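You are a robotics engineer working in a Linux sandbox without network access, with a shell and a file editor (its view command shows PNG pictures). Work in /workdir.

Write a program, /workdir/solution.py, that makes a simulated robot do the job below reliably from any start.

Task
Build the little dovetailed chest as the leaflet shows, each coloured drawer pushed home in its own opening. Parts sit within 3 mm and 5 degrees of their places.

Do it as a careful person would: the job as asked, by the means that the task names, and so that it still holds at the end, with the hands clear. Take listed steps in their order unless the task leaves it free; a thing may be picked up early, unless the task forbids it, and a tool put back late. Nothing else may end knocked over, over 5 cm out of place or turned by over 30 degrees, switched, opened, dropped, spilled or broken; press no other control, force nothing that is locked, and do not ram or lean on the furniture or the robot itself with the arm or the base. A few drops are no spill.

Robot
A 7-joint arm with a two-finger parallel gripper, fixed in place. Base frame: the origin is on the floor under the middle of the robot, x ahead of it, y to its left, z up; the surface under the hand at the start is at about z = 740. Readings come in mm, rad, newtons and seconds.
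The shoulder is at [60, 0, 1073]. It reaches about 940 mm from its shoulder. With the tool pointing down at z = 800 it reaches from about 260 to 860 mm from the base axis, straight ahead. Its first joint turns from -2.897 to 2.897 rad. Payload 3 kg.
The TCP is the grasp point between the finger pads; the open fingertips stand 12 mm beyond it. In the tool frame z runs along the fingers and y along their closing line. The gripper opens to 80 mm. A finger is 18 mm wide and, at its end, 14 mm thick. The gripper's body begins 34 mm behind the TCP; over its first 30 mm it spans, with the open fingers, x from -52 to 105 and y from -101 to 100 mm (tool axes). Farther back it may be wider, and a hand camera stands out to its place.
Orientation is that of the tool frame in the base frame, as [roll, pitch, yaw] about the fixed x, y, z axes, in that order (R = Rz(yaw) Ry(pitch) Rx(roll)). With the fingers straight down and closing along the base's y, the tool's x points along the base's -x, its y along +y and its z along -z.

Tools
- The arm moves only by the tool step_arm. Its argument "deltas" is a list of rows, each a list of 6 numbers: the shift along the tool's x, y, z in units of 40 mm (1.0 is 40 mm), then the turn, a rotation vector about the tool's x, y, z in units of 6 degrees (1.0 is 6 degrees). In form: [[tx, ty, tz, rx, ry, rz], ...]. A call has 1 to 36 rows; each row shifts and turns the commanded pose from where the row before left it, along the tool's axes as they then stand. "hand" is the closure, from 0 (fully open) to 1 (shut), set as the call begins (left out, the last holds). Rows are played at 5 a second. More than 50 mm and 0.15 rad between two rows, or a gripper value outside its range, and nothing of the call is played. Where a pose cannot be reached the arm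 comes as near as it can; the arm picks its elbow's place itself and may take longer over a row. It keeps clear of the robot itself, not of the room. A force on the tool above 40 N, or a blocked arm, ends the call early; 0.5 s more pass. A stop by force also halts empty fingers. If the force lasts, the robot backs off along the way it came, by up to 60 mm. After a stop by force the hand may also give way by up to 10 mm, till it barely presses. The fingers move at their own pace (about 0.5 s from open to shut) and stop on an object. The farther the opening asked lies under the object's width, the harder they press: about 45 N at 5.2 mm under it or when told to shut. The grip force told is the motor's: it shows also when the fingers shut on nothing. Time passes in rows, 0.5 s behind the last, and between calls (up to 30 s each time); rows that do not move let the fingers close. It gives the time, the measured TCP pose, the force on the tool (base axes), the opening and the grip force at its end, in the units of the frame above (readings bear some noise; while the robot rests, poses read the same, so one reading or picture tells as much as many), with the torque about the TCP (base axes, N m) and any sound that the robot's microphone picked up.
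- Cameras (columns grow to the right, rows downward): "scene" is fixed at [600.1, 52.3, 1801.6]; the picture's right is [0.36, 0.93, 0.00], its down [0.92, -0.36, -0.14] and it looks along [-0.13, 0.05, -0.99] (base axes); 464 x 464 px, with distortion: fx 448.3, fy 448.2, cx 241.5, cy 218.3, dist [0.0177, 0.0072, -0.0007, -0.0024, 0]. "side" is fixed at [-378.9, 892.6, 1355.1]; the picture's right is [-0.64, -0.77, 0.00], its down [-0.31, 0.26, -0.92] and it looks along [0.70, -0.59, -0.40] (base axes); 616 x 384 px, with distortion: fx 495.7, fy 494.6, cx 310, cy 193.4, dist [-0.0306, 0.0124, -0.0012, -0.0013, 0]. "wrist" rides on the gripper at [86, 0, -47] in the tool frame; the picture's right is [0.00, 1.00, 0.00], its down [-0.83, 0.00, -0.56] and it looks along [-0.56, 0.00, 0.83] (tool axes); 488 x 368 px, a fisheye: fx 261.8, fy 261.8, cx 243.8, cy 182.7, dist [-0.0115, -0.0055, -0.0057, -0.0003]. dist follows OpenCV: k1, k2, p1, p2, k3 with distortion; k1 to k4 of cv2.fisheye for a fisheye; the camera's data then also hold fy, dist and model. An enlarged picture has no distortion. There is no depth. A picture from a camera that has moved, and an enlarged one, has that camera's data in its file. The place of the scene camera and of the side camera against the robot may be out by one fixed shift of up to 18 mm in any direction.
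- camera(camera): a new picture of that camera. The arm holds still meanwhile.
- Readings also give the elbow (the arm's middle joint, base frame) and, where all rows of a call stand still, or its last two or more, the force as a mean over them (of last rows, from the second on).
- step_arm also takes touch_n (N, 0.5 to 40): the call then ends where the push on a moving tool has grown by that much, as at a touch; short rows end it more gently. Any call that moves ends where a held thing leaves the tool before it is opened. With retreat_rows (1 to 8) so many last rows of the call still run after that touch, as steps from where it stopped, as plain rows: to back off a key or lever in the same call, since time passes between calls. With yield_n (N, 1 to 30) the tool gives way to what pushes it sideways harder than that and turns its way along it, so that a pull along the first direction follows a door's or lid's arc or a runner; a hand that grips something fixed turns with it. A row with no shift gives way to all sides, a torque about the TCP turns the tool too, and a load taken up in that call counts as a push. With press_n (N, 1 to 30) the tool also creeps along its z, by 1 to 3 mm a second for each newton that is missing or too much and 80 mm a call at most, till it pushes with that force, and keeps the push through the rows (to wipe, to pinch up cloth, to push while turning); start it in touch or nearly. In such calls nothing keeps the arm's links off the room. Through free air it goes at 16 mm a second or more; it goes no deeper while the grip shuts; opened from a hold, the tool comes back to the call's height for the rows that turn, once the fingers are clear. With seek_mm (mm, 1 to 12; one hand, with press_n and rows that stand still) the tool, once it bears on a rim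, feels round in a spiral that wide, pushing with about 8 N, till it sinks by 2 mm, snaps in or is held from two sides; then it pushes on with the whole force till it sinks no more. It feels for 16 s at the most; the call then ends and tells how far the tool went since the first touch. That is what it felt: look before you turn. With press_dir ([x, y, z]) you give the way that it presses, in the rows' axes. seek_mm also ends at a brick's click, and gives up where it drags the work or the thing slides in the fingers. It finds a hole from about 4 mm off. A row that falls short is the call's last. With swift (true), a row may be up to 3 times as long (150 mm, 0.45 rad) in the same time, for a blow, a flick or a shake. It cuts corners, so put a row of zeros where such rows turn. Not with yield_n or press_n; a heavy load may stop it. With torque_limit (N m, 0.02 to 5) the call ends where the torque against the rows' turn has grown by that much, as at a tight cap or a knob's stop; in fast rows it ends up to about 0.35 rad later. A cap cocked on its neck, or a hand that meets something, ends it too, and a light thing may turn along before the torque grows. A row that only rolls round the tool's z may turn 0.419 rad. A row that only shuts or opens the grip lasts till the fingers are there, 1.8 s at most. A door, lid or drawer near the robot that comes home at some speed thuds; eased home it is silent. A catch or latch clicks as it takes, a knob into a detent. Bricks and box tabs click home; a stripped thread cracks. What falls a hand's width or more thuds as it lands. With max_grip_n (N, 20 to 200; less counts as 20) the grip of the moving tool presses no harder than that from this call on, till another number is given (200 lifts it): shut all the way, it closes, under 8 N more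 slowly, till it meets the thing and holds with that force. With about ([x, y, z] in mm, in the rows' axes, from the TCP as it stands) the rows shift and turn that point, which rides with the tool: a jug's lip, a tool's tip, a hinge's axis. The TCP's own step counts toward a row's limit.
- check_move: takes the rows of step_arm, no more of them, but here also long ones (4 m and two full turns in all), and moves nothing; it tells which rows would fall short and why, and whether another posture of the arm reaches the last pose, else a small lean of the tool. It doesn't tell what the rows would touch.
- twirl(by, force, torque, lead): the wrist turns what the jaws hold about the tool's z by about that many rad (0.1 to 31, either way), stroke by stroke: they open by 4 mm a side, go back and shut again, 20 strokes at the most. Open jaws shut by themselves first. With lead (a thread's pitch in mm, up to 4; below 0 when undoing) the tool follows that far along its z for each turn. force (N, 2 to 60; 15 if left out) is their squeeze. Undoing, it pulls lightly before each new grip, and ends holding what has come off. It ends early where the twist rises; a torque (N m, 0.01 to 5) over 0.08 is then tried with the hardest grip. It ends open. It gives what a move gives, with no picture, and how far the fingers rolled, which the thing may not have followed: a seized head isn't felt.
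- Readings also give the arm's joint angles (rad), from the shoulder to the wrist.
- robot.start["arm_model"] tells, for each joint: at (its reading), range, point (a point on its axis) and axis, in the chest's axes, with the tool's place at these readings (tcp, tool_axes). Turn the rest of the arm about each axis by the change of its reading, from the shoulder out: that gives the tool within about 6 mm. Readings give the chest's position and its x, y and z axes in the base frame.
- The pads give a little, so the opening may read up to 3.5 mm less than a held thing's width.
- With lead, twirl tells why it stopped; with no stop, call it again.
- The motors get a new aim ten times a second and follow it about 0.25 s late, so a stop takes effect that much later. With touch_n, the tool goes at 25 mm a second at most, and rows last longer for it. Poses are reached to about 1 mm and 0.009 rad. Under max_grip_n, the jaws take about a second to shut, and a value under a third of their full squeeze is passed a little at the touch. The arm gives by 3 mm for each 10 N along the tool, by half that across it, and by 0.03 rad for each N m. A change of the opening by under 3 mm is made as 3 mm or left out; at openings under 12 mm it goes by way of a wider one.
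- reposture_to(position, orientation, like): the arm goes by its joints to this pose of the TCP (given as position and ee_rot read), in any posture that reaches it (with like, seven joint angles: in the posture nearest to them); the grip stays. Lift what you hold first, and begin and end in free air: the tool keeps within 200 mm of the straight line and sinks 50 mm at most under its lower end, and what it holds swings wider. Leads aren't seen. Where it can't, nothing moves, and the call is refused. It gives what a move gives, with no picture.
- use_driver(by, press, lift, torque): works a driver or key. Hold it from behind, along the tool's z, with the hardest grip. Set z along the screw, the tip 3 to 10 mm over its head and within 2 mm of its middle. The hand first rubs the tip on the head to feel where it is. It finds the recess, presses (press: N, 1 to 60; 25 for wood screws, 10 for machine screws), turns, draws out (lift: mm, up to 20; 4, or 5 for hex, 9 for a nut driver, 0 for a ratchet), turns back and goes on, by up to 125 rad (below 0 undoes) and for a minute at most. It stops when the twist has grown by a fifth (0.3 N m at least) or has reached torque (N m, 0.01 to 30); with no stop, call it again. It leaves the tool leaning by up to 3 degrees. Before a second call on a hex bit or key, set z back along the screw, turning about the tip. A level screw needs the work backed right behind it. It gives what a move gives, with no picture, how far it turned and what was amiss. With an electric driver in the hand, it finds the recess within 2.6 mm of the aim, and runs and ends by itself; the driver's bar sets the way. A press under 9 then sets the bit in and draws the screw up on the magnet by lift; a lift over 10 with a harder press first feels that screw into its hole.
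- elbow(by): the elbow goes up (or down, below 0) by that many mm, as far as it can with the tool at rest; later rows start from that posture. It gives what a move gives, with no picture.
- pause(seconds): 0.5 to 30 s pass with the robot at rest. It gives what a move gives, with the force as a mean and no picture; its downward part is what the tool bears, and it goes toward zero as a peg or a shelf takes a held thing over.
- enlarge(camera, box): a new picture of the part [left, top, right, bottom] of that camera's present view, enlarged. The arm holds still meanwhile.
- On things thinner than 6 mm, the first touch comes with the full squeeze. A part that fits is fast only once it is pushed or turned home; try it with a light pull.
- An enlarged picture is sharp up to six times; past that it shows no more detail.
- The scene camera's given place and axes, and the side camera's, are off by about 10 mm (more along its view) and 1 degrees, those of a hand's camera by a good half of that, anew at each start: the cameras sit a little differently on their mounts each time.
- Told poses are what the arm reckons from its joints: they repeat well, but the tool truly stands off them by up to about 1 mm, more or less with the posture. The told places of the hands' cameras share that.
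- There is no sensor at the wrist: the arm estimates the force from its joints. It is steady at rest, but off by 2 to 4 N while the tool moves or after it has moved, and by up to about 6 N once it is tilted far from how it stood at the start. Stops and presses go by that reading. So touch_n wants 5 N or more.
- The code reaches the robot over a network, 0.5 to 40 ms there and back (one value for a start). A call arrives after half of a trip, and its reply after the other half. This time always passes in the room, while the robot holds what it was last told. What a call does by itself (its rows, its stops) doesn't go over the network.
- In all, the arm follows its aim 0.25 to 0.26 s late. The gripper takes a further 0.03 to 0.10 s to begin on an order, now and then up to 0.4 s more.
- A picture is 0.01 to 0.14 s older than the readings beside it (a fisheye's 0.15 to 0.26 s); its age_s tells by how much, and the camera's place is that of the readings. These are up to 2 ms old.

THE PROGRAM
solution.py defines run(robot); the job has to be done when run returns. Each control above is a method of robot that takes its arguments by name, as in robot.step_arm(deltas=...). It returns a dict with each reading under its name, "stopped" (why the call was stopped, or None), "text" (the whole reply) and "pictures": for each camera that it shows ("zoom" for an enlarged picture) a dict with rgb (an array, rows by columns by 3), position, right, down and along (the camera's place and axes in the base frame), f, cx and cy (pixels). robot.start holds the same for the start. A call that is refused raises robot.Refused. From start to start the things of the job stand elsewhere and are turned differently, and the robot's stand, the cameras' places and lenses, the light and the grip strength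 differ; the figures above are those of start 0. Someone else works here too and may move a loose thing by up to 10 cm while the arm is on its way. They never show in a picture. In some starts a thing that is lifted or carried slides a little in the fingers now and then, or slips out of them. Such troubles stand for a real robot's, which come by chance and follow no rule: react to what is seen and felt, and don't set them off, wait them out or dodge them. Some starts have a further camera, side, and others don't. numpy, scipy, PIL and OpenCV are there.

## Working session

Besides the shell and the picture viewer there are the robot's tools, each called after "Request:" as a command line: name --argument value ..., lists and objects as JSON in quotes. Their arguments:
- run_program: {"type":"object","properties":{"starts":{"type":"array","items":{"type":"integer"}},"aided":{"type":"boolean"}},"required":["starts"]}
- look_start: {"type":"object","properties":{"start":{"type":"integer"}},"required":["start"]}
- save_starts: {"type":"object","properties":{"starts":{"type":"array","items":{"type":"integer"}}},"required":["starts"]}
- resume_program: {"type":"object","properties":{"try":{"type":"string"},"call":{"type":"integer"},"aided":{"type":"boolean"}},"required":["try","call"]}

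Start 0 reads:
t: 0.0
position: [418.5, 80.1, 995.1]
ee_rot: [-3.142, 0.002, 3.14]
contact_force: [0.0, 0.0, 0.0]
ft_torque: [0.0, 0.0, 0.0]
finger_gap: 80.0
finger_force: 0.0
joint angles: [0.213, -0.452, 0.009, 2.744, 0.003, 0.848, 0.22]
elbow: [-3.0, -13.1, 1393.0]
chest position: [0.0, 0.1, 1072.9]
chest axes: [[1.0, 0.0, 0.0], [0.0, 1.0, 0.0], [0.0, 0.0, 1.0]]
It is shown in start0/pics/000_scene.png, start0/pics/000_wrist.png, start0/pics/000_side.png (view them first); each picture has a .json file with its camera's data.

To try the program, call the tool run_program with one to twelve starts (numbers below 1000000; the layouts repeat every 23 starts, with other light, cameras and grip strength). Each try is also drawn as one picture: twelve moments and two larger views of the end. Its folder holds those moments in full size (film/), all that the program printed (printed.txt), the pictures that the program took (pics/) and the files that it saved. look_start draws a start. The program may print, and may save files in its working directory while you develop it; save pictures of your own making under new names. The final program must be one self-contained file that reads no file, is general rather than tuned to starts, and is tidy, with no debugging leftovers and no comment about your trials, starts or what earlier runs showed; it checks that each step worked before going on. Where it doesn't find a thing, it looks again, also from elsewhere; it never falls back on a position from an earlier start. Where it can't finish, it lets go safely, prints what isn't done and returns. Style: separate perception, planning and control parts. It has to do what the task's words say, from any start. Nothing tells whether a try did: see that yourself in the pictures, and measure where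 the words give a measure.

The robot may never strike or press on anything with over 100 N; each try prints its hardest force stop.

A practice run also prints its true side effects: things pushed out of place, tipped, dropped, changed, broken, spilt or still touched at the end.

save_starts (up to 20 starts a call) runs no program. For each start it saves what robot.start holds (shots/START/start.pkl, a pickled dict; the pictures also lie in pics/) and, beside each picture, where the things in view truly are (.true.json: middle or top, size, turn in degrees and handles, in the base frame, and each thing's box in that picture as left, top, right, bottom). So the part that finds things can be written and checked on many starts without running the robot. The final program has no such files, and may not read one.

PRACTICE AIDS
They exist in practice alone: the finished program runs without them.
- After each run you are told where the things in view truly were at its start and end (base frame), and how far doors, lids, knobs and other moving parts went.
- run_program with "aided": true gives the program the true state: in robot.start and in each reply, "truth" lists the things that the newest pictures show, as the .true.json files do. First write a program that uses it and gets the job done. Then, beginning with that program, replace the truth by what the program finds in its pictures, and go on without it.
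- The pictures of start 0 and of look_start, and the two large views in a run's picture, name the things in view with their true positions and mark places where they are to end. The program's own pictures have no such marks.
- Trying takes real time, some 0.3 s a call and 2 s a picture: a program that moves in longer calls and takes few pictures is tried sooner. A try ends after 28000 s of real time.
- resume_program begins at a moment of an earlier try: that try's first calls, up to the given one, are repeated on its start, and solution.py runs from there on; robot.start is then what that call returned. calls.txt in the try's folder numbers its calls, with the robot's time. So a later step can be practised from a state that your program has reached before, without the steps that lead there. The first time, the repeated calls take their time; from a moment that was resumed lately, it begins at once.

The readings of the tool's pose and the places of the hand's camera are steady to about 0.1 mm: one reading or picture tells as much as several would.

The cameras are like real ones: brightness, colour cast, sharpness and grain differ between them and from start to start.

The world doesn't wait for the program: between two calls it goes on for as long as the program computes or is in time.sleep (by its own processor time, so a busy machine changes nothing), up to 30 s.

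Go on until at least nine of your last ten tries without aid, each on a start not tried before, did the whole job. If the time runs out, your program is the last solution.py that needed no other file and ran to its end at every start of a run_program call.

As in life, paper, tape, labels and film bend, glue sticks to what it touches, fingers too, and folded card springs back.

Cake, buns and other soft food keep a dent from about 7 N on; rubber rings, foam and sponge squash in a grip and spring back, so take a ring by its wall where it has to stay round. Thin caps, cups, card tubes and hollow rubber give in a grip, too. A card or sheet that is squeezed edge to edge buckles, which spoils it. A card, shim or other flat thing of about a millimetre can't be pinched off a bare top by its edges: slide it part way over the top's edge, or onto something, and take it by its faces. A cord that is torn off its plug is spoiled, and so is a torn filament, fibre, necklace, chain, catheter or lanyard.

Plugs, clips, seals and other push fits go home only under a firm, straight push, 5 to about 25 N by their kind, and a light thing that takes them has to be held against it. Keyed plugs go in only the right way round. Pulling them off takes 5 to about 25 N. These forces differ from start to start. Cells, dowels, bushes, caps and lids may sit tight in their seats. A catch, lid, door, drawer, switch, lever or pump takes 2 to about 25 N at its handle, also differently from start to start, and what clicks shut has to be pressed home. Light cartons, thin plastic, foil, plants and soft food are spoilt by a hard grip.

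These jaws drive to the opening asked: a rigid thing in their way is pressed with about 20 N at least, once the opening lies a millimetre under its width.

```bash
cd /workdir; ls -laR . | head -50; cat start0/pics/*.json; nproc; free -g; python3 -V
```

```text
.:
total 16
drwxr-xr-x  4 agent agent 4096 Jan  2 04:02 .
drwxr-xr-x 22 root  root  4096 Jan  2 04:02 ..
drwxr-xr-x  2 agent agent 4096 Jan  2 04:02 pics
drwxr-xr-x  3 agent agent 4096 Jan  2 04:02 start0

./pics:
total 8
drwxr-xr-x 2 agent agent 4096 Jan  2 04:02 .
drwxr-xr-x 4 agent agent 4096 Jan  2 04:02 ..

./start0:
total 12
drwxr-xr-x 3 agent agent 4096 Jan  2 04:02 .
drwxr-xr-x 4 agent agent 4096 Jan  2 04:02 ..
drwxr-xr-x 2 agent agent 4096 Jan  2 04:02 pics

./start0/pics:
total 1008
drwxr-xr-x 2 agent agent   4096 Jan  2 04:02 .
drwxr-xr-x 3 agent agent   4096 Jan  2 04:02 ..
-rw-r--r-- 1 agent agent    269 Jan  1  1970 000_scene.json
-rw-r--r-- 1 agent agent 340516 Jan  1  1970 000_scene.png
-rw-r--r-- 1 agent agent    277 Jan  1  1970 000_side.json
-rw-r--r-- 1 agent agent 380805 Jan  1  1970 000_side.png
-rw-r--r-- 1 agent agent    269 Jan  1  1970 000_wrist.json
-rw-r--r-- 1 agent agent 284909 Jan  1  1970 000_wrist.png
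{"position": [600.1, 52.3, 1801.6], "right": [0.3606, 0.9327, 0.0], "down": [0.9234, -0.357, -0.1412], "along": [-0.1317, 0.0509, -0.99], "f": 448.3, "cx": 241.5, "cy": 218.3, "fy": 448.2, "dist": [0.0177, 0.0072, -0.0007, -0.0024, 0], "model": "radial", "age_s": 0.04}{"position": [-378.9, 892.6, 1355.1], "right": [-0.6422, -0.7665, 0.0], "down": [-0.3081, 0.2581, -0.9157], "along": [0.7019, -0.588, -0.4019], "f": 495.7, "cx": 310.0, "cy": 193.4, "fy": 494.6, "dist": [-0.0306, 0.0124, -0.0012, -0.0013, 0], "model": "radial", "age_s": 0.048}{"position": [333.2, 80.4, 1041.5], "right": [0.003, 1.0, 0.0006], "down": [0.8258, -0.0029, 0.564], "along": [0.564, -0.0013, -0.8258], "f": 261.8, "cx": 243.8, "cy": 182.7, "fy": 261.8, "dist": [-0.0115, -0.0055, -0.0057, -0.0003], "model": "fisheye", "age_s": 0.251}2
               total        used        free      shared  buff/cache   available
Mem:               3           0           3           0           0           3
Swap:              0           0           0
Python 3.13.15
```

View /workdir/start0/pics/000_scene.png

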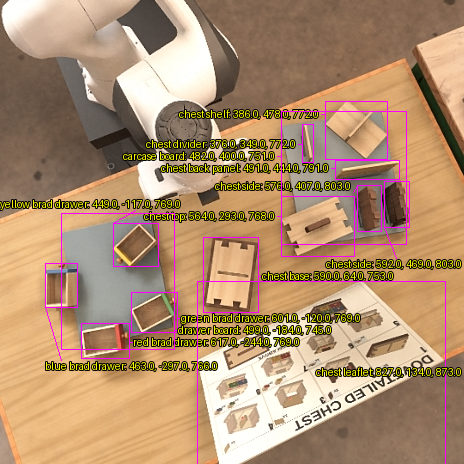

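View /workdir/start0/pics/000_wrist.png

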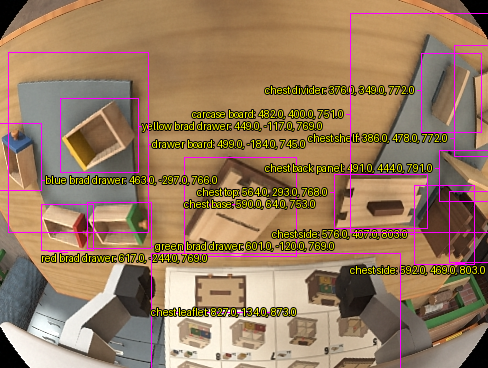

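View /workdir/start0/pics/000_side.png

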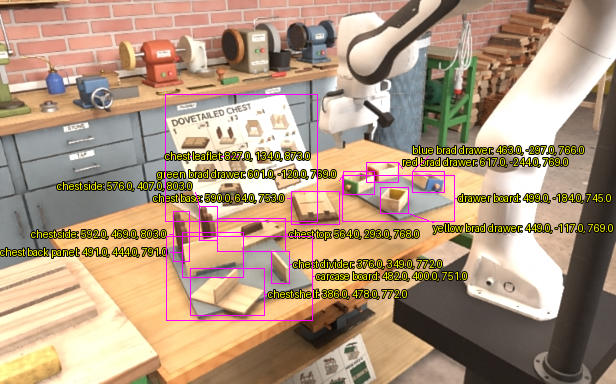

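Request:
save_starts --starts '[0,1,2,3,4,5,6,7,8,9,10,11]'

```text
shots/0: start.pkl, pics/000_scene.true.json, pics/000_wrist.true.json, pics/000_side.true.json
shots/1: start.pkl, pics/000_scene.true.json, pics/000_wrist.true.json, pics/000_side.true.json
shots/2: start.pkl, pics/000_scene.true.json, pics/000_wrist.true.json, pics/000_side.true.json
shots/3: start.pkl, pics/000_scene.true.json, pics/000_wrist.true.json, pics/000_side.true.json
shots/4: start.pkl, pics/000_scene.true.json, pics/000_wrist.true.json, pics/000_side.true.json
shots/5: start.pkl, pics/000_scene.true.json, pics/000_wrist.true.json, pics/000_side.true.json
shots/6: start.pkl, pics/000_scene.true.json, pics/000_wrist.true.json, pics/000_side.true.json
shots/7: start.pkl, pics/000_scene.true.json, pics/000_wrist.true.json, pics/000_side.true.json
shots/8: start.pkl, pics/000_scene.true.json, pics/000_wrist.true.json, pics/000_side.true.json
shots/9: start.pkl, pics/000_scene.true.json, pics/000_wrist.true.json, pics/000_side.true.json
shots/10: start.pkl, pics/000_scene.true.json, pics/000_wrist.true.json, pics/000_side.true.json
shots/11: start.pkl, pics/000_scene.true.json, pics/000_wrist.true.json, pics/000_side.true.json
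```

Request:
look_start --start 1

```text
t: 0.0
position: [424.9, 101.7, 1024.0]
ee_rot: [3.142, 0.0, -3.142]
contact_force: [0.0, 0.0, 0.0]
ft_torque: [0.0, 0.0, 0.0]
finger_gap: 79.9
finger_force: 0.1
joint angles: [0.255, -0.463, 0.017, 2.669, 0.01, 0.935, 0.264]
elbow: [-5.1, -14.9, 1393.0]
chest position: [-0.1, -0.1, 1073.0]
chest axes: [[1.0, 0.0, 0.0], [0.0, 1.0, 0.0], [0.0, 0.0, 1.0]]
pictures: runs/002_start1/pics/000_scene.png, runs/002_start1/pics/000_wrist.png, runs/002_start1/pics/000_side.png
```

```bash
cd /workdir; ls -R shots/0; cat shots/0/pics/000_scene.true.json; echo; python3 -c "
import pickle
d=pickle.load(open('shots/0/start.pkl','rb'))
for k,v in d.items():
    if k=='pictures':
        for c,p in v.items(): print(c,{a:(b if a!='rgb' else b.shape) for a,b in p.items()})
    else: print(k,v)
"; pip list 2>/dev/null
```

```text
shots/0:
pics
start.pkl

shots/0/pics:
000_scene.json
000_scene.png
000_scene.true.json
000_side.json
000_side.png
000_side.true.json
000_wrist.json
000_wrist.png
000_wrist.true.json
{"time_s": 0.0, "things": [{"name": "chest base", "centre": [590.0, 64.0, 753.0], "size": [160.0, 108.0, 26.0], "yaw": 150.0, "tilt": 0, "foot_top_z": [740.0, 766.0], "box": [203, 237, 258, 312]}, {"name": "chest side", "centre": [592.0, 469.0, 803.0], "size": [12.0, 92.0, 103.0], "yaw": 76.0, "tilt": 180, "foot_top_z": [751.0, 854.0], "box": [384, 181, 409, 227]}, {"name": "chest side", "centre": [576.0, 407.0, 803.0], "size": [12.0, 92.0, 103.0], "yaw": -104.0, "tilt": 0, "foot_top_z": [751.0, 854.0], "box": [357, 185, 381, 231]}, {"name": "chest back panel", "centre": [491.0, 444.0, 791.0], "size": [129.0, 6.0, 80.0], "yaw": -104.0, "tilt": 0, "foot_top_z": [751.0, 830.0], "box": [335, 160, 399, 179]}, {"name": "chest divider", "centre":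 [376.0, 349.0, 772.0], "size": [6.0, 82.0, 41.0], "yaw": -104.0, "tilt": 0, "foot_top_z": [751.0, 792.0], "box": [302, 124, 313, 162]}, {"name": "chest shelf", "centre": [386.0, 478.0, 772.0], "size": [129.0, 82.0, 43.0], "yaw": 25.0, "tilt": 0, "foot_top_z": [751.0, 794.0], "box": [325, 101, 387, 159]}, {"name": "chest top", "centre": [564.0, 293.0, 768.0], "size": [144.0, 92.0, 35.0], "yaw": -90.0, "tilt": 0, "foot_top_z": [751.0, 786.0], "box": [281, 196, 354, 256]}, {"name": "red brad drawer", "centre": [617.0, -244.0, 769.0], "size": [56.0, 96.0, 36.0], "yaw": 167.0, "tilt": 0, "foot_top_z": [751.0, 787.0], "box": [81, 323, 129, 358]}, {"name": "yellow brad drawer", "centre": [449.0, -117.0, 769.0], "size": [56.0, 96.0, 36.0], "yaw": 22.0, "tilt": 0, "foot_top_z": [751.0, 787.0], "box": [113, 223, 158, 266]}, {"name": "blue brad drawer", "centre": [463.0, -297.0, 766.0], "size": [56.0, 96.0, 36.0], "yaw": -112.0, "tilt": 14, "foot_top_z": [740.0, 793.0], "box": [45, 263, 77, 307]}, {"name": "green brad drawer", "centre": [601.0, -120.0, 769.0], "size": [56.0, 96.0, 36.0], "yaw": -175.0, "tilt": 0, "foot_top_z": [751.0, 787.0], "box": [131, 292, 177, 332]}, {"name": "drawer board", "centre": [499.0, -184.0, 745.0], "size": [210.0, 270.0, 11.0], "yaw": -100.0, "tilt": 0, "foot_top_z": [740.0, 751.0], "box": [61, 213, 174, 349]}, {"name": "carcase board", "centre": [482.0, 400.0, 751.0], "size": [250.0, 300.0, 22.0], "yaw": -104.0, "tilt": 0, "foot_top_z": [740.0, 762.0], "box": [281, 111, 406, 244]}, {"name": "chest leaflet", "centre": [827.0, 134.0, 873.0], "size": [420.0, 193.0, 265.0], "yaw": -88.0, "tilt": 0, "foot_top_z": [740.0, 1005.0], "box": [197, 281, 445, 467]}]}
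stopped None
text t: 0.0
position: [418.5, 80.1, 995.1]
ee_rot: [-3.142, 0.002, 3.14]
contact_force: [0.0, 0.0, 0.0]
ft_torque: [0.0, 0.0, 0.0]
finger_gap: 80.0
finger_force: 0.0
joint angles: [0.213, -0.452, 0.009, 2.744, 0.003, 0.848, 0.22]
elbow: [-3.0, -13.1, 1393.0]
chest position: [0.0, 0.1, 1072.9]
chest axes: [[1.0, 0.0, 0.0], [0.0, 1.0, 0.0], [0.0, 0.0, 1.0]]
t 0.0
position [418.5, 80.1, 995.1]
ee_rot [-3.142, 0.002, 3.14]
contact_force [0.0, 0.0, 0.0]
ft_torque [0.0, 0.0, 0.0]
finger_gap 80.0
finger_force 0.0
joint angles [0.213, -0.452, 0.009, 2.744, 0.003, 0.848, 0.22]
elbow [-3.0, -13.1, 1393.0]
chest position [0.0, 0.1, 1072.9]
chest axes [[1.0, 0.0, 0.0], [0.0, 1.0, 0.0], [0.0, 0.0, 1.0]]
scene {'position': array([ 600.1,   52.3, 1801.6]), 'right': array([0.3606, 0.9327, 0.    ]), 'down': array([ 0.9234, -0.357 , -0.1412]), 'along': array([-0.1317,  0.0509, -0.99  ]), 'f': 448.3, 'cx': 241.5, 'cy': 218.3, 'fy': 448.2, 'dist': array([ 0.0177,  0.0072, -0.0007, -0.0024,  0.    ]), 'model': 'radial', 'age_s': 0.04, 'rgb': (464, 464, 3)}
wrist {'position': array([ 333.2,   80.4, 1041.5]), 'right': array([3.e-03, 1.e+00, 6.e-04]), 'down': array([ 0.8258, -0.0029,  0.564 ]), 'along': array([ 0.564 , -0.0013, -0.8258]), 'f': 261.8, 'cx': 243.8, 'cy': 182.7, 'fy': 261.8, 'dist': array([-0.0115, -0.0055, -0.0057, -0.0003]), 'model': 'fisheye', 'age_s': 0.251, 'rgb': (368, 488, 3)}
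side {'position': array([-378.9,  892.6, 1355.1]), 'right': array([-0.6422, -0.7665,  0.    ]), 'down': array([-0.3081,  0.2581, -0.9157]), 'along': array([ 0.7019, -0.588 , -0.4019]), 'f': 495.7, 'cx': 310.0, 'cy': 193.4, 'fy': 494.6, 'dist': array([-0.0306,  0.0124, -0.0012, -0.0013,  0.    ]), 'model': 'radial', 'age_s': 0.048, 'rgb': (384, 616, 3)}
arm_model {'at': [0.21293, -0.45221, 0.0082, 2.74401, 0.00349, 0.84858, 0.22009], 'range': [[-2.86234, 2.86234], [-1.72788, 1.72788], [-2.86234, 2.86234], [0.10472, 3.03687], [-2.86234, 2.86234], [-0.57596, 3.12414], [-3.64774, 2.07694]], 'point': [[60.0, 0.0, 0.0], [60.0, 0.0, 0.0], [-75.0, -29.2, 284.2], [-2.6, -12.8, 320.3], [332.2, 61.4, 128.8], [332.2, 61.4, 128.8], [418.3, 80.4, 21.9]], 'axis': [[0.0, 0.0, 1.0], [-0.2113, 0.9774, 0.0], [-0.4271, -0.0923, 0.8995], [-0.2184, 0.9758, -0.0036], [0.7336, 0.1618, -0.6601], [-0.2162, 0.9763, -0.001], [0.0015, -0.0006, -1.0]], 'slides': [False, False, False, False, False, False, False], 'tcp': [418.4, 80.3, -78.1], 'tool_axes': [[-1.0, 0.0022, -0.0015], [0.0022, 1.0, -0.0006], [0.0015, -0.0006, -1.0]]}
```

View /workdir/runs/002_start1/pics/000_scene.png

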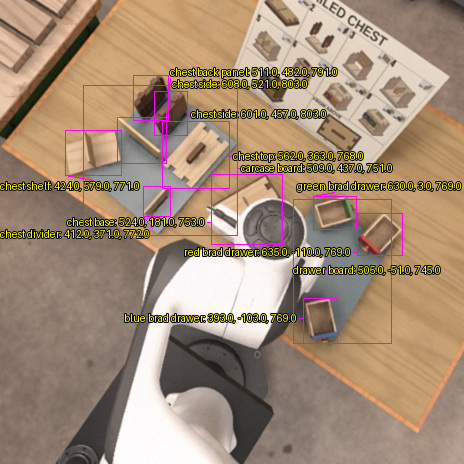

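```bash
cd /workdir; cat > tr.py <<'E'
import json,glob,sys,pickle
def truth(s):
    T={}
    for f in sorted(glob.glob(f'shots/{s}/pics/*.true.json')):
        for t in json.load(open(f))['things']:
            T[(t['name'],tuple(t['centre']))]=t
    return list(T.values())
if __name__=='__main__':
  for s in sys.argv[1:]:
    d=pickle.load(open(f'shots/{s}/start.pkl','rb'))
    print('---',s,d['position'],list(d['pictures']),d['chest position'], d['pictures']['scene']['position'],d['pictures']['scene']['rgb'].shape,d['pictures']['scene']['f'],d['pictures']['wrist']['rgb'].shape,d['pictures']['wrist']['f'])
    for t in sorted(truth(s),key=lambda t:t['name']):
        print('  %-20s'%t['name'],[int(x) for x in t['centre']],[int(x) for x in t['size']],t['yaw'],t['tilt'],t['foot_top_z'],{k:v for k,v in t.items() if k not in('name','centre','size','yaw','tilt','foot_top_z','box')} or '')
E
python3 tr.py 0 1 2 3 4 5 6 7 8 9 10 11
```

```text
--- 0 [418.5, 80.1, 995.1] ['scene', 'wrist', 'side'] [0.0, 0.1, 1072.9] [ 600.1   52.3 1801.6] (464, 464, 3) 448.3 (368, 488, 3) 261.8
  blue brad drawer     [463, -297, 766] [56, 96, 36] -112.0 14 [740.0, 793.0] 
  carcase board        [482, 400, 751] [250, 300, 22] -104.0 0 [740.0, 762.0] 
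  chest back panel     [491, 444, 791] [129, 6, 80] -104.0 0 [751.0, 830.0] 
  chest base           [590, 64, 753] [160, 108, 26] 150.0 0 [740.0, 766.0] 
  chest divider        [376, 349, 772] [6, 82, 41] -104.0 0 [751.0, 792.0] 
  chest leaflet        [827, 134, 873] [420, 193, 265] -88.0 0 [740.0, 1005.0] 
  chest shelf          [386, 478, 772] [129, 82, 43] 25.0 0 [751.0, 794.0] 
  chest side           [592, 469, 803] [12, 92, 103] 76.0 180 [751.0, 854.0] 
  chest side           [576, 407, 803] [12, 92, 103] -104.0 0 [751.0, 854.0] 
  chest top            [564, 293, 768] [144, 92, 35] -90.0 0 [751.0, 786.0] 
  drawer board         [499, -184, 745] [210, 270, 11] -100.0 0 [740.0, 751.0] 
  green brad drawer    [601, -120, 769] [56, 96, 36] -175.0 0 [751.0, 787.0] 
  red brad drawer      [617, -244, 769] [56, 96, 36] 167.0 0 [751.0, 787.0] 
  yellow brad drawer   [449, -117, 769] [56, 96, 36] 22.0 0 [751.0, 787.0] 
--- 1 [424.9, 101.7, 1024.0] ['scene', 'wrist', 'side'] [-0.1, -0.1, 1073.0] [ 352.3  100.8 1772.4] (464, 464, 3) 426.7 (368, 488, 3) 261.8
  blue brad drawer     [393, -103, 769] [56, 96, 36] -45.0 0 [751.0, 787.0] 
  carcase board        [509, 437, 751] [250, 300, 22] -96.0 0 [740.0, 762.0] 
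  chest back panel     [511, 482, 791] [129, 6, 80] -96.0 0 [751.0, 830.0] 
  chest base           [524, 181, 753] [160, 108, 26] -25.0 0 [740.0, 766.0] 
  chest divider        [412, 371, 772] [6, 82, 41] -96.0 0 [751.0, 792.0] 
  chest shelf          [424, 579, 771] [129, 82, 43] -40.0 9 [740.0, 803.0] 
  chest side           [608, 521, 803] [12, 92, 103] 84.0 180 [751.0, 854.0] 
  chest side           [601, 457, 803] [12, 92, 103] -96.0 0 [751.0, 854.0] 
  chest top            [562, 363, 768] [144, 92, 35] -6.0 0 [751.0, 786.0] 
  drawer board         [505, -51, 745] [210, 270, 11] -89.0 0 [740.0, 751.0] 
  green brad drawer    [630, 3, 769] [56, 96, 36] 50.0 0 [751.0, 787.0] 
  red brad drawer      [635, -110, 769] [56, 96, 36] -101.0 0 [751.0, 787.0] 
  yellow brad drawer   [391, 13, 769] [56, 96, 36] -173.0 0 [751.0, 787.0] 
--- 2 [425.8, 189.5, 1019.5] ['scene', 'wrist', 'side'] [0.0, 0.1, 1073.1] [  36.   334.9 1790.1] (464, 464, 3) 467.2 (368, 488, 3) 261.8
  blue brad drawer     [396, 189, 765] [56, 96, 36] -56.0 11 [737.0, 793.0] 
  chest back panel     [29, 751, 791] [129, 6, 80] -41.0 0 [751.0, 830.0] 
  chest base           [271, 528, 753] [160, 108, 26] -109.0 0 [740.0, 766.0] 
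  chest divider        [62, 606, 772] [6, 82, 41] -41.0 0 [751.0, 792.0] 
  chest shelf          [-96, 736, 772] [129, 82, 43] 1.0 8 [740.0, 804.0] 
  chest side           [53, 853, 803] [12, 92, 103] 139.0 180 [751.0, 854.0] 
  chest side           [101, 811, 803] [12, 92, 103] -41.0 0 [751.0, 854.0] 
  chest top            [195, 768, 768] [144, 92, 35] 51.0 0 [751.0, 786.0] 
  drawer board         [462, 344, 745] [210, 270, 11] -45.0 0 [740.0, 751.0] 
  green brad drawer    [411, 460, 766] [56, 96, 36] -122.0 14 [737.0, 796.0] 
  red brad drawer      [586, 364, 769] [56, 96, 36] -60.0 0 [751.0, 787.0] 
  yellow brad drawer   [331, 256, 765] [56, 96, 36] -11.0 11 [738.0, 793.0] 
--- 3 [457.8, 227.1, 990.4] ['scene', 'wrist', 'side'] [-0.1, -0.0, 1073.0] [  23.9  389.2 1742. ] (464, 464, 3) 449.8 (368, 488, 3) 261.8
  blue brad drawer     [467, 112, 769] [56, 96, 36] -49.0 0 [751.0, 787.0] 
  chest back panel     [89, 647, 791] [129, 6, 80] -41.0 0 [751.0, 830.0] 
  chest base           [333, 447, 753] [160, 108, 26] 150.0 0 [740.0, 766.0] 
  chest divider        [123, 502, 772] [6, 82, 41] -41.0 0 [751.0, 792.0] 
  chest shelf          [-7, 576, 772] [129, 82, 43] 179.0 0 [751.0, 794.0] 
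  chest side           [112, 749, 803] [12, 92, 103] 139.0 180 [751.0, 854.0] 
  chest side           [160, 707, 803] [12, 92, 103] -41.0 0 [751.0, 854.0] 
  chest top            [253, 650, 768] [144, 92, 35] 165.0 0 [751.0, 786.0] 
  drawer board         [514, 248, 745] [210, 270, 11] -48.0 0 [740.0, 751.0] 
  green brad drawer    [484, 354, 769] [56, 96, 36] -160.0 0 [751.0, 787.0] 
  red brad drawer      [643, 279, 769] [56, 96, 36] 72.0 0 [751.0, 787.0] 
  yellow brad drawer   [440, 243, 769] [56, 96, 36] -128.0 0 [751.0, 787.0] 
--- 4 [147.4, 369.2, 1073.1] ['scene', 'wrist', 'side'] [0.2, 0.1, 1073.0] [ 145.4  287.3 1781.1] (464, 464, 3) 444.6 (368, 488, 3) 261.8
  blue brad drawer     [506, 161, 769] [56, 96, 36] -25.0 0 [751.0, 787.0] 
  carcase board        [72, 666, 751] [250, 300, 22] -39.0 0 [740.0, 762.0] 
  chest back panel     [36, 693, 791] [129, 6, 80] -39.0 0 [751.0, 830.0] 
  chest base           [291, 436, 753] [160, 108, 26] 39.0 0 [740.0, 766.0] 
  chest divider        [73, 548, 772] [6, 82, 41] -39.0 0 [751.0, 792.0] 
  chest shelf          [-61, 633, 772] [129, 82, 43] -90.0 0 [751.0, 794.0] 
  chest side           [56, 795, 803] [12, 92, 103] 141.0 180 [751.0, 854.0] 
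  chest side           [106, 754, 803] [12, 92, 103] -39.0 0 [751.0, 854.0] 
  chest top            [219, 692, 768] [144, 92, 35] -145.0 0 [751.0, 786.0] 
  green brad drawer    [465, 409, 769] [56, 96, 36] -157.0 0 [751.0, 787.0] 
  red brad drawer      [599, 282, 766] [56, 96, 36] -172.0 10 [740.0, 793.0] 
  yellow brad drawer   [360, 268, 769] [56, 96, 36] 104.0 0 [751.0, 787.0] 
--- 5 [-24.0, 463.6, 999.8] ['scene', 'wrist', 'side'] [0.3, 0.3, 1072.8] [  92.1  438.8 1763.6] (464, 464, 3) 426.3 (368, 488, 3) 261.8
  blue brad drawer     [515, 167, 767] [56, 96, 36] -69.0 22 [740.0, 794.0] 
  carcase board        [181, 714, 751] [250, 300, 22] -62.0 0 [740.0, 762.0] 
  chest back panel     [158, 753, 791] [129, 6, 80] -62.0 0 [751.0, 830.0] 
  chest base           [417, 553, 753] [160, 108, 26] -48.0 0 [740.0, 766.0] 
  chest divider        [138, 606, 772] [6, 82, 41] -62.0 0 [751.0, 792.0] 
  chest shelf          [81, 711, 772] [129, 82, 43] -62.0 0 [751.0, 794.0] 
  chest side           [216, 840, 803] [12, 92, 103] 118.0 180 [751.0, 854.0] 
  chest side           [246, 783, 803] [12, 92, 103] -62.0 0 [751.0, 854.0] 
  chest top            [266, 683, 768] [144, 92, 35] 28.0 0 [751.0, 786.0] 
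  green brad drawer    [510, 442, 769] [56, 96, 36] -18.0 0 [751.0, 787.0] 
  red brad drawer      [623, 345, 769] [56, 96, 36] -164.0 0 [751.0, 787.0] 
  yellow brad drawer   [381, 282, 766] [56, 96, 36] -153.0 12 [740.0, 792.0] 
--- 6 [538.2, -92.8, 1047.5] ['scene', 'wrist', 'side'] [-0.2, 0.0, 1073.0] [ 164.8  339.3 1720.4] (464, 464, 3) 401.2 (368, 488, 3) 261.8
  blue brad drawer     [436, -206, 769] [56, 96, 36] -92.0 0 [751.0, 787.0] 
  chest back panel     [533, 480, 791] [129, 6, 80] -85.0 0 [751.0, 830.0] 
  chest base           [650, 104, 753] [160, 108, 26] -12.0 0 [740.0, 766.0] 
  chest divider        [455, 353, 772] [6, 82, 41] -85.0 0 [751.0, 792.0] 
  chest leaflet        [860, 81, 873] [420, 193, 265] -92.0 0 [740.0, 1005.0] 
  chest shelf          [421, 491, 772] [129, 82, 43] -94.0 0 [751.0, 794.0] 
  chest side           [620, 536, 803] [12, 92, 103] 95.0 180 [751.0, 854.0] 
  chest side           [625, 473, 803] [12, 92, 103] -85.0 0 [751.0, 854.0] 
  chest top            [655, 365, 768] [144, 92, 35] -72.0 0 [751.0, 786.0] 
  drawer board         [522, -122, 745] [210, 270, 11] -82.0 0 [740.0, 751.0] 
  green brad drawer    [590, -46, 769] [56, 96, 36] -137.0 0 [751.0, 787.0] 
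  red brad drawer      [659, -177, 769] [56, 96, 36] -141.0 0 [751.0, 787.0] 
  yellow brad drawer   [398, -85, 769] [56, 96, 36] 154.0 0 [751.0, 787.0] 
--- 7 [440.1, -153.7, 1010.8] ['scene', 'wrist', 'side'] [0.0, 0.1, 1073.0] [ 312.1  279.  1783.3] (464, 464, 3) 448.5 (368, 488, 3) 261.8
  blue brad drawer     [460, -219, 769] [56, 96, 36] -137.0 0 [751.0, 787.0] 
  chest back panel     [537, 455, 791] [129, 6, 80] -88.0 0 [751.0, 830.0] 
  chest base           [639, 140, 753] [160, 108, 26] -104.0 0 [740.0, 766.0] 
  chest divider        [454, 332, 772] [6, 82, 41] -88.0 0 [751.0, 792.0] 
  chest shelf          [425, 519, 772] [129, 82, 43] 95.0 0 [751.0, 794.0] 
  chest side           [627, 508, 803] [12, 92, 103] 92.0 180 [751.0, 854.0] 
  chest side           [630, 444, 803] [12, 92, 103] -88.0 0 [751.0, 854.0] 
  chest top            [603, 345, 768] [144, 92, 35] 2.0 0 [751.0, 786.0] 
  drawer board         [541, -146, 745] [210, 270, 11] -106.0 0 [740.0, 751.0] 
  green brad drawer    [649, -129, 769] [56, 96, 36] -41.0 0 [751.0, 787.0] 
  red brad drawer      [604, -240, 769] [56, 96, 36] -80.0 0 [751.0, 787.0] 
  yellow brad drawer   [457, -73, 769] [56, 96, 36] 168.0 0 [751.0, 787.0] 
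--- 8 [6.6, 392.7, 999.2] ['scene', 'wrist', 'side'] [0.0, -0.1, 1073.2] [ -14.5  385.1 1710.2] (464, 464, 3) 403.1 (368, 488, 3) 261.8
  blue brad drawer     [573, 179, 768] [56, 96, 36] 6.0 14 [737.0, 798.0] 
  carcase board        [150, 648, 751] [250, 300, 22] -39.0 0 [740.0, 762.0] 
  chest back panel     [114, 674, 791] [129, 6, 80] -39.0 0 [751.0, 830.0] 
  chest base           [412, 536, 753] [160, 108, 26] 118.0 0 [740.0, 766.0] 
  chest divider        [152, 531, 772] [6, 82, 41] -39.0 0 [751.0, 792.0] 
  chest shelf          [36, 614, 772] [129, 82, 43] 90.0 0 [751.0, 794.0] 
  chest side           [133, 777, 803] [12, 92, 103] 141.0 180 [751.0, 854.0] 
  chest side           [183, 737, 803] [12, 92, 103] -39.0 0 [751.0, 854.0] 
  chest top            [241, 652, 768] [144, 92, 35] 51.0 0 [751.0, 786.0] 
  green brad drawer    [545, 422, 769] [56, 96, 36] -145.0 0 [751.0, 787.0] 
  red brad drawer      [656, 263, 769] [56, 96, 36] -48.0 0 [751.0, 787.0] 
  yellow brad drawer   [428, 240, 769] [56, 96, 36] 4.0 0 [751.0, 787.0] 
--- 9 [377.6, 172.0, 1084.3] ['scene', 'wrist', 'side'] [-0.1, -0.1, 1072.9] [ 185.7  263.6 1746.7] (464, 464, 3) 498.2 (368, 488, 3) 261.8
  blue brad drawer     [560, 162, 769] [56, 96, 36] 136.0 0 [751.0, 787.0] 
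  chest back panel     [171, 742, 791] [129, 6, 80] -58.0 0 [751.0, 830.0] 
  chest base           [375, 512, 753] [160, 108, 26] 74.0 0 [740.0, 766.0] 
  chest divider        [161, 593, 772] [6, 82, 41] -58.0 0 [751.0, 792.0] 
  chest shelf          [96, 695, 772] [129, 82, 43] -58.0 0 [751.0, 794.0] 
  chest side           [222, 833, 803] [12, 92, 103] 122.0 180 [751.0, 854.0] 
  chest side           [257, 778, 803] [12, 92, 103] -58.0 0 [751.0, 854.0] 
  chest top            [330, 688, 768] [144, 92, 35] 46.0 0 [751.0, 786.0] 
  drawer board         [589, 291, 745] [210, 270, 11] -42.0 0 [740.0, 751.0] 
  green brad drawer    [618, 463, 766] [56, 96, 36] 135.0 15 [736.0, 796.0] 
  red brad drawer      [702, 350, 769] [56, 96, 36] -80.0 0 [751.0, 787.0] 
  yellow brad drawer   [466, 297, 769] [56, 96, 36] 174.0 0 [751.0, 787.0] 
--- 10 [363.8, 167.9, 1038.7] ['scene', 'wrist', 'side'] [0.1, 0.0, 1073.0] [ 411.8  186.7 1785.7] (464, 464, 3) 458.7 (368, 488, 3) 261.8
  blue brad drawer     [210, -360, 766] [56, 96, 36] 14.0 12 [738.0, 793.0] 
  chest back panel     [769, 90, 791] [129, 6, 80] -140.0 0 [751.0, 830.0] 
  chest base           [590, -219, 753] [160, 108, 26] -27.0 0 [740.0, 766.0] 
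  chest divider        [620, 79, 772] [6, 82, 41] -140.0 0 [751.0, 792.0] 
  chest shelf          [748, 219, 772] [129, 82, 43] 24.0 0 [751.0, 794.0] 
  chest side           [866, 52, 803] [12, 92, 103] 40.0 180 [751.0, 854.0] 
  chest side           [817, 11, 803] [12, 92, 103] -140.0 0 [751.0, 854.0] 
  chest top            [746, -93, 768] [144, 92, 35] 119.0 0 [751.0, 786.0] 
  green brad drawer    [428, -330, 769] [56, 96, 36] -135.0 0 [751.0, 787.0] 
  red brad drawer      [367, -451, 769] [56, 96, 36] 172.0 0 [751.0, 787.0] 
  yellow brad drawer   [264, -193, 766] [56, 96, 36] 126.0 15 [740.0, 793.0] 
--- 11 [421.8, 239.2, 1062.1] ['scene', 'wrist', 'side'] [0.0, -0.1, 1072.9] [   4.2  559.8 1745.5] (464, 464, 3) 435.8 (368, 488, 3) 261.8
  blue brad drawer     [555, 209, 769] [56, 96, 36] 146.0 0 [751.0, 787.0] 
  chest back panel     [123, 736, 791] [129, 6, 80] -53.0 0 [751.0, 830.0] 
  chest base           [371, 499, 753] [160, 108, 26] -119.0 0 [740.0, 766.0] 
  chest divider        [125, 587, 772] [6, 82, 41] -53.0 0 [751.0, 792.0] 
  chest shelf          [22, 721, 772] [129, 82, 43] -100.0 0 [751.0, 794.0] 
  chest side           [167, 830, 803] [12, 92, 103] 127.0 180 [751.0, 854.0] 
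  chest side           [206, 779, 803] [12, 92, 103] -53.0 0 [751.0, 854.0] 
  chest top            [289, 719, 768] [144, 92, 35] 52.0 0 [751.0, 786.0] 
  drawer board         [525, 311, 745] [210, 270, 11] -45.0 0 [740.0, 751.0] 
  green brad drawer    [560, 419, 769] [56, 96, 36] -109.0 0 [751.0, 787.0] 
  red brad drawer      [609, 320, 769] [56, 96, 36] -45.0 0 [751.0, 787.0] 
  yellow brad drawer   [429, 285, 769] [56, 96, 36] -132.0 0 [751.0, 787.0] 
```

Request:
save_starts --starts '[12,13,14,15,16,17,18,19,20,21,22]'

```text
shots/12: start.pkl, pics/000_scene.true.json, pics/000_wrist.true.json, pics/000_side.true.json
shots/13: start.pkl, pics/000_scene.true.json, pics/000_wrist.true.json, pics/000_side.true.json
shots/14: start.pkl, pics/000_scene.true.json, pics/000_wrist.true.json, pics/000_side.true.json
shots/15: start.pkl, pics/000_scene.true.json, pics/000_wrist.true.json, pics/000_side.true.json
shots/16: start.pkl, pics/000_scene.true.json, pics/000_wrist.true.json, pics/000_side.true.json
shots/17: start.pkl, pics/000_scene.true.json, pics/000_wrist.true.json, pics/000_side.true.json
shots/18: start.pkl, pics/000_scene.true.json, pics/000_wrist.true.json, pics/000_side.true.json
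shots/19: start.pkl, pics/000_scene.true.json, pics/000_wrist.true.json, pics/000_side.true.json
shots/20: start.pkl, pics/000_scene.true.json, pics/000_wrist.true.json, pics/000_side.true.json
shots/21: start.pkl, pics/000_scene.true.json, pics/000_wrist.true.json, pics/000_side.true.json
shots/22: start.pkl, pics/000_scene.true.json, pics/000_wrist.true.json, pics/000_side.true.json
```

```bash
cd /workdir; python3 tr.py 12 13 14 15 16 17 18 19 20 21 22 | cut -c1-170; cat > solution.py <<'E'
import numpy as np
def run(robot):
    for cam,box in [('side',[160,90,320,230]),('side',[160,95,240,160]),('side',[230,95,310,160]),('side',[160,150,240,215]),('side',[235,140,320,205]),('side',[160,195,240,270]),('side',[180,250,300,325]),('side',[280,180,350,235]),('side',[335,155,455,225]),
                    ('scene',[190,225,275,320]),('scene',[275,175,365,265]),('scene',[340,165,420,245]),('scene',[295,95,400,190]),('scene',[40,210,190,360]),('scene',[195,280,450,464])]:
        r=robot.enlarge(camera=cam,box=box)
        print(r['text'])
        print({k:(v if k!='rgb' else v.shape) for k,v in r['pictures']['zoom'].items()})
E
```

```text
--- 12 [388.8, 353.4, 996.8] ['scene', 'wrist', 'side'] [0.1, -0.0, 1073.1] [ 326.6  189.3 1725.6] (464, 464, 3) 436.2 (368, 488, 3) 261.8
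  blue brad drawer     [612, 257, 769] [56, 96, 36] -69.0 13 [740.0, 797.0] 
  chest back panel     [147, 748, 791] [129, 6, 80] -42.0 0 [751.0, 830.0] 
  chest base           [422, 607, 753] [160, 108, 26] -96.0 0 [740.0, 766.0] 
  chest divider        [178, 602, 772] [6, 82, 41] -42.0 0 [751.0, 792.0] 
  chest shelf          [67, 661, 772] [129, 82, 43] -45.0 0 [751.0, 794.0] 
  chest side           [171, 849, 803] [12, 92, 103] 138.0 180 [751.0, 854.0] 
  chest side           [219, 806, 803] [12, 92, 103] -42.0 0 [751.0, 854.0] 
  chest top            [272, 719, 768] [144, 92, 35] 48.0 0 [751.0, 786.0] 
  drawer board         [546, 355, 745] [210, 270, 11] -33.0 0 [740.0, 751.0] 
  green brad drawer    [569, 516, 767] [56, 96, 36] 31.0 12 [740.0, 793.0] 
  red brad drawer      [667, 374, 769] [56, 96, 36] -10.0 0 [751.0, 787.0] 
  yellow brad drawer   [477, 308, 769] [56, 96, 36] 163.0 0 [751.0, 787.0] 
--- 13 [376.2, 355.1, 1086.8] ['scene', 'wrist', 'side'] [0.0, -0.0, 1073.1] [ -47.3  416.2 1715.5] (464, 464, 3) 438.1 (368, 488, 3) 261.8
  blue brad drawer     [487, 214, 769] [56, 96, 36] -152.0 0 [751.0, 787.0] 
  chest back panel     [76, 747, 791] [129, 6, 80] -46.0 0 [751.0, 830.0] 
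  chest base           [374, 571, 753] [160, 108, 26] -69.0 0 [740.0, 766.0] 
  chest divider        [97, 599, 772] [6, 82, 41] -46.0 0 [751.0, 792.0] 
  chest shelf          [-9, 693, 772] [129, 82, 43] -45.0 0 [751.0, 794.0] 
  chest side           [108, 846, 803] [12, 92, 103] 134.0 180 [751.0, 854.0] 
  chest side           [153, 800, 803] [12, 92, 103] -46.0 0 [751.0, 854.0] 
  chest top            [200, 709, 768] [144, 92, 35] 44.0 0 [751.0, 786.0] 
  drawer board         [520, 340, 745] [210, 270, 11] -33.0 0 [740.0, 751.0] 
  green brad drawer    [522, 484, 769] [56, 96, 36] 62.0 0 [751.0, 787.0] 
  red brad drawer      [578, 307, 769] [56, 96, 36] 68.0 0 [751.0, 787.0] 
  yellow brad drawer   [406, 345, 769] [56, 96, 36] -80.0 0 [751.0, 787.0] 
--- 14 [410.4, 363.8, 998.0] ['scene', 'wrist', 'side'] [-0.2, 0.0, 1072.9] [ 600.8  607.1 1749.8] (464, 464, 3) 451.4 (368, 488, 3) 261.8
  blue brad drawer     [318, -52, 767] [56, 96, 36] 167.0 14 [740.0, 794.0] 
  carcase board        [473, 544, 751] [250, 300, 22] -108.0 0 [740.0, 762.0] 
  chest back panel     [486, 587, 791] [129, 6, 80] -108.0 0 [751.0, 830.0] 
  chest base           [568, 257, 753] [160, 108, 26] 17.0 0 [740.0, 766.0] 
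  chest divider        [364, 501, 772] [6, 82, 41] -108.0 0 [751.0, 792.0] 
  chest leaflet        [804, 323, 873] [420, 193, 265] -87.0 0 [740.0, 1005.0] 
  chest shelf          [409, 682, 772] [129, 82, 43] -44.0 0 [751.0, 794.0] 
  chest side           [588, 605, 803] [12, 92, 103] 72.0 180 [751.0, 854.0] 
  chest side           [568, 544, 803] [12, 92, 103] -108.0 0 [751.0, 854.0] 
  chest top            [509, 460, 768] [144, 92, 35] -18.0 0 [751.0, 786.0] 
  drawer board         [458, 21, 745] [210, 270, 11] -86.0 0 [740.0, 751.0] 
  green brad drawer    [552, 93, 769] [56, 96, 36] -74.0 0 [751.0, 787.0] 
  red brad drawer      [527, -26, 769] [56, 96, 36] -86.0 0 [751.0, 787.0] 
  yellow brad drawer   [364, 108, 769] [56, 96, 36] 163.0 0 [751.0, 787.0] 
--- 15 [401.9, 84.8, 1066.8] ['scene', 'wrist', 'side'] [0.0, -0.1, 1073.0] [ 602.8  302.8 1770.1] (464, 464, 3) 391.7 (368, 488, 3) 261.8
  blue brad drawer     [383, -123, 769] [56, 96, 36] -162.0 0 [751.0, 787.0] 
  chest back panel     [467, 512, 791] [129, 6, 80] -77.0 0 [751.0, 830.0] 
  chest base           [485, 222, 753] [160, 108, 26] -170.0 0 [740.0, 766.0] 
  chest divider        [408, 376, 772] [6, 82, 41] -77.0 0 [751.0, 792.0] 
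  chest shelf          [382, 492, 772] [129, 82, 43] -77.0 0 [751.0, 794.0] 
  chest side           [546, 580, 803] [12, 92, 103] 103.0 180 [751.0, 854.0] 
  chest side           [560, 518, 803] [12, 92, 103] -77.0 0 [751.0, 854.0] 
  chest top            [553, 416, 768] [144, 92, 35] 13.0 0 [751.0, 786.0] 
  drawer board         [461, -88, 745] [210, 270, 11] -106.0 0 [740.0, 751.0] 
  green brad drawer    [601, -51, 769] [56, 96, 36] 151.0 0 [751.0, 787.0] 
  red brad drawer      [571, -181, 769] [56, 96, 36] 163.0 0 [751.0, 787.0] 
  yellow brad drawer   [438, 22, 769] [56, 96, 36] 3.0 0 [751.0, 787.0] 
--- 16 [376.9, 377.8, 1077.9] ['scene', 'wrist', 'side'] [-0.1, 0.0, 1073.1] [ 404.3 -127.8 1774.5] (464, 464, 3) 445.6 (368, 488, 3) 261.8
  blue brad drawer     [493, -236, 769] [56, 96, 36] 119.0 0 [751.0, 787.0] 
  carcase board        [620, 397, 751] [250, 300, 22] -90.0 0 [740.0, 762.0] 
  chest back panel     [618, 442, 791] [129, 6, 80] -90.0 0 [751.0, 830.0] 
  chest base           [710, 96, 753] [160, 108, 26] 51.0 0 [740.0, 766.0] 
  chest divider        [530, 322, 772] [6, 82, 41] -90.0 0 [751.0, 792.0] 
  chest shelf          [517, 535, 771] [129, 82, 43] 38.0 8 [740.0, 802.0] 
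  chest side           [710, 491, 803] [12, 92, 103] 90.0 180 [751.0, 854.0] 
  chest side           [710, 427, 803] [12, 92, 103] -90.0 0 [751.0, 854.0] 
  chest top            [743, 299, 768] [144, 92, 35] 56.0 0 [751.0, 786.0] 
  green brad drawer    [618, -173, 769] [56, 96, 36] -139.0 0 [751.0, 787.0] 
  red brad drawer      [722, -229, 769] [56, 96, 36] 15.0 0 [751.0, 787.0] 
  yellow brad drawer   [472, -12, 765] [56, 96, 36] -130.0 13 [737.0, 793.0] 
--- 17 [390.5, 127.1, 1078.1] ['scene', 'wrist', 'side'] [-0.0, 0.1, 1073.1] [ 294.2  531.4 1749.2] (464, 464, 3) 487.0 (368, 488, 3) 261.8
  blue brad drawer     [406, -86, 769] [56, 96, 36] 113.0 0 [751.0, 787.0] 
  chest back panel     [462, 598, 791] [129, 6, 80] -92.0 0 [751.0, 830.0] 
  chest base           [565, 307, 753] [160, 108, 26] 53.0 0 [740.0, 766.0] 
  chest divider        [370, 481, 772] [6, 82, 41] -92.0 0 [751.0, 792.0] 
  chest shelf          [365, 645, 772] [129, 82, 43] -20.0 0 [751.0, 794.0] 
  chest side           [555, 644, 803] [12, 92, 103] 88.0 180 [751.0, 854.0] 
  chest side           [553, 580, 803] [12, 92, 103] -92.0 0 [751.0, 854.0] 
  chest top            [520, 483, 768] [144, 92, 35] -2.0 0 [751.0, 786.0] 
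  drawer board         [453, 16, 745] [210, 270, 11] -88.0 0 [740.0, 751.0] 
  green brad drawer    [576, 140, 766] [56, 96, 36] -106.0 19 [740.0, 792.0] 
  red brad drawer      [558, 9, 769] [56, 96, 36] -159.0 0 [751.0, 787.0] 
  yellow brad drawer   [447, 38, 769] [56, 96, 36] -161.0 0 [751.0, 787.0] 
--- 18 [250.9, 401.6, 1063.7] ['scene', 'wrist', 'side'] [0.0, 0.0, 1073.2] [ 181.1  309.3 1807.7] (464, 464, 3) 446.0 (368, 488, 3) 261.8
  blue brad drawer     [536, 108, 767] [56, 96, 36] -146.0 10 [740.0, 793.0] 
  carcase board        [170, 663, 751] [250, 300, 22] -61.0 0 [740.0, 762.0] 
  chest back panel     [146, 701, 791] [129, 6, 80] -61.0 0 [751.0, 830.0] 
  chest base           [428, 504, 753] [160, 108, 26] -9.0 0 [740.0, 766.0] 
  chest divider        [128, 553, 772] [6, 82, 41] -61.0 0 [751.0, 792.0] 
  chest shelf          [40, 699, 772] [129, 82, 43] 84.0 0 [751.0, 794.0] 
  chest side           [202, 789, 803] [12, 92, 103] 119.0 180 [751.0, 854.0] 
  chest side           [234, 733, 803] [12, 92, 103] -61.0 0 [751.0, 854.0] 
  chest top            [284, 644, 768] [144, 92, 35] 25.0 0 [751.0, 786.0] 
  drawer board         [532, 274, 745] [210, 270, 11] -45.0 0 [740.0, 751.0] 
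  green brad drawer    [504, 314, 769] [56, 96, 36] 69.0 0 [751.0, 787.0] 
  red brad drawer      [616, 284, 769] [56, 96, 36] -45.0 0 [751.0, 787.0] 
  yellow brad drawer   [397, 261, 769] [56, 96, 36] -28.0 0 [751.0, 787.0] 
--- 19 [412.5, -255.2, 1014.9] ['scene', 'wrist', 'side'] [0.0, 0.1, 1073.1] [ 155.5  362.8 1767.5] (464, 464, 3) 408.9 (368, 488, 3) 261.8
  blue brad drawer     [490, -244, 769] [56, 96, 36] -63.0 0 [751.0, 787.0] 
  chest back panel     [461, 391, 791] [129, 6, 80] -81.0 0 [751.0, 830.0] 
  chest base           [576, 62, 753] [160, 108, 26] 174.0 0 [740.0, 766.0] 
  chest divider        [392, 259, 772] [6, 82, 41] -81.0 0 [751.0, 792.0] 
  chest shelf          [346, 469, 770] [129, 82, 43] 8.0 13 [740.0, 800.0] 
  chest side           [544, 453, 803] [12, 92, 103] 99.0 180 [751.0, 854.0] 
  chest side           [554, 390, 803] [12, 92, 103] -81.0 0 [751.0, 854.0] 
  chest top            [588, 262, 768] [144, 92, 35] -67.0 0 [751.0, 786.0] 
  drawer board         [475, -193, 745] [210, 270, 11] -93.0 0 [740.0, 751.0] 
  green brad drawer    [544, -145, 769] [56, 96, 36] -93.0 0 [751.0, 787.0] 
  red brad drawer      [603, -290, 769] [56, 96, 36] -179.0 0 [751.0, 787.0] 
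  yellow brad drawer   [329, -258, 768] [56, 96, 36] 122.0 11 [740.0, 796.0] 
--- 20 [367.7, 393.2, 1020.0] ['scene', 'wrist', 'side'] [-0.2, 0.0, 1072.9] [ 294.7  279.4 1778.4] (464, 464, 3) 453.5 (368, 488, 3) 261.8
  blue brad drawer     [450, -35, 769] [56, 96, 36] -63.0 0 [751.0, 787.0] 
  carcase board        [480, 556, 751] [250, 300, 22] -79.0 0 [740.0, 762.0] 
  chest back panel     [470, 600, 791] [129, 6, 80] -79.0 0 [751.0, 830.0] 
  chest base           [484, 292, 753] [160, 108, 26] 163.0 0 [740.0, 766.0] 
  chest divider        [407, 465, 772] [6, 82, 41] -79.0 0 [751.0, 792.0] 
  chest shelf          [379, 560, 772] [129, 82, 43] 63.0 0 [751.0, 794.0] 
  chest side           [550, 666, 803] [12, 92, 103] 101.0 180 [751.0, 854.0] 
  chest side           [563, 603, 803] [12, 92, 103] -79.0 0 [751.0, 854.0] 
  chest top            [589, 461, 768] [144, 92, 35] -160.0 0 [751.0, 786.0] 
  green brad drawer    [581, 116, 769] [56, 96, 36] -160.0 0 [751.0, 787.0] 
  red brad drawer      [607, -55, 769] [56, 96, 36] 60.0 0 [751.0, 787.0] 
  yellow brad drawer   [326, 135, 766] [56, 96, 36] -120.0 15 [736.0, 796.0] 
--- 21 [-183.5, 517.0, 1086.7] ['scene', 'wrist', 'side'] [0.1, 0.1, 1073.0] [-107.6  620.5 1693.7] (464, 464, 3) 434.9 (368, 488, 3) 261.8
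  blue brad drawer     [466, 324, 769] [56, 96, 36] 148.0 0 [751.0, 787.0] 
  chest back panel     [50, 725, 791] [129, 6, 80] -33.0 0 [751.0, 830.0] 
  chest base           [326, 575, 753] [160, 108, 26] -141.0 0 [740.0, 766.0] 
  chest divider        [102, 586, 772] [6, 82, 41] -33.0 0 [751.0, 792.0] 
  chest shelf          [-21, 659, 772] [129, 82, 43] -174.0 0 [751.0, 794.0] 
  chest side           [60, 829, 803] [12, 92, 103] 147.0 180 [751.0, 854.0] 
  chest side           [113, 794, 803] [12, 92, 103] -33.0 0 [751.0, 854.0] 
  chest top            [206, 708, 768] [144, 92, 35] 139.0 0 [751.0, 786.0] 
  green brad drawer    [441, 440, 769] [56, 96, 36] 163.0 0 [751.0, 787.0] 
  red brad drawer      [568, 418, 769] [56, 96, 36] 136.0 0 [751.0, 787.0] 
  yellow brad drawer   [296, 299, 765] [56, 96, 36] 48.0 16 [740.0, 791.0] 
--- 22 [473.8, 180.4, 1070.9] ['scene', 'wrist', 'side'] [0.0, -0.1, 1073.0] [  56.   227.5 1734.3] (464, 464, 3) 435.6 (368, 488, 3) 261.8
  blue brad drawer     [419, 239, 769] [56, 96, 36] -48.0 0 [751.0, 787.0] 
  chest back panel     [-3, 719, 791] [129, 6, 80] -37.0 0 [751.0, 830.0] 
  chest base           [302, 538, 753] [160, 108, 26] 73.0 0 [740.0, 766.0] 
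  chest divider        [39, 577, 772] [6, 82, 41] -37.0 0 [751.0, 792.0] 
  chest shelf          [-79, 638, 772] [129, 82, 43] 152.0 0 [751.0, 794.0] 
  chest side           [14, 822, 803] [12, 92, 103] 143.0 180 [751.0, 854.0] 
  chest side           [65, 784, 803] [12, 92, 103] -37.0 0 [751.0, 854.0] 
  chest top            [189, 741, 768] [144, 92, 35] 57.0 0 [751.0, 786.0] 
  drawer board         [433, 322, 745] [210, 270, 11] -48.0 0 [740.0, 751.0] 
  green brad drawer    [454, 421, 769] [56, 96, 36] 6.0 0 [751.0, 787.0] 
  red brad drawer      [601, 309, 765] [56, 96, 36] -45.0 17 [740.0, 790.0] 
  yellow brad drawer   [346, 319, 769] [56, 96, 36] 43.0 0 [751.0, 787.0] 
```

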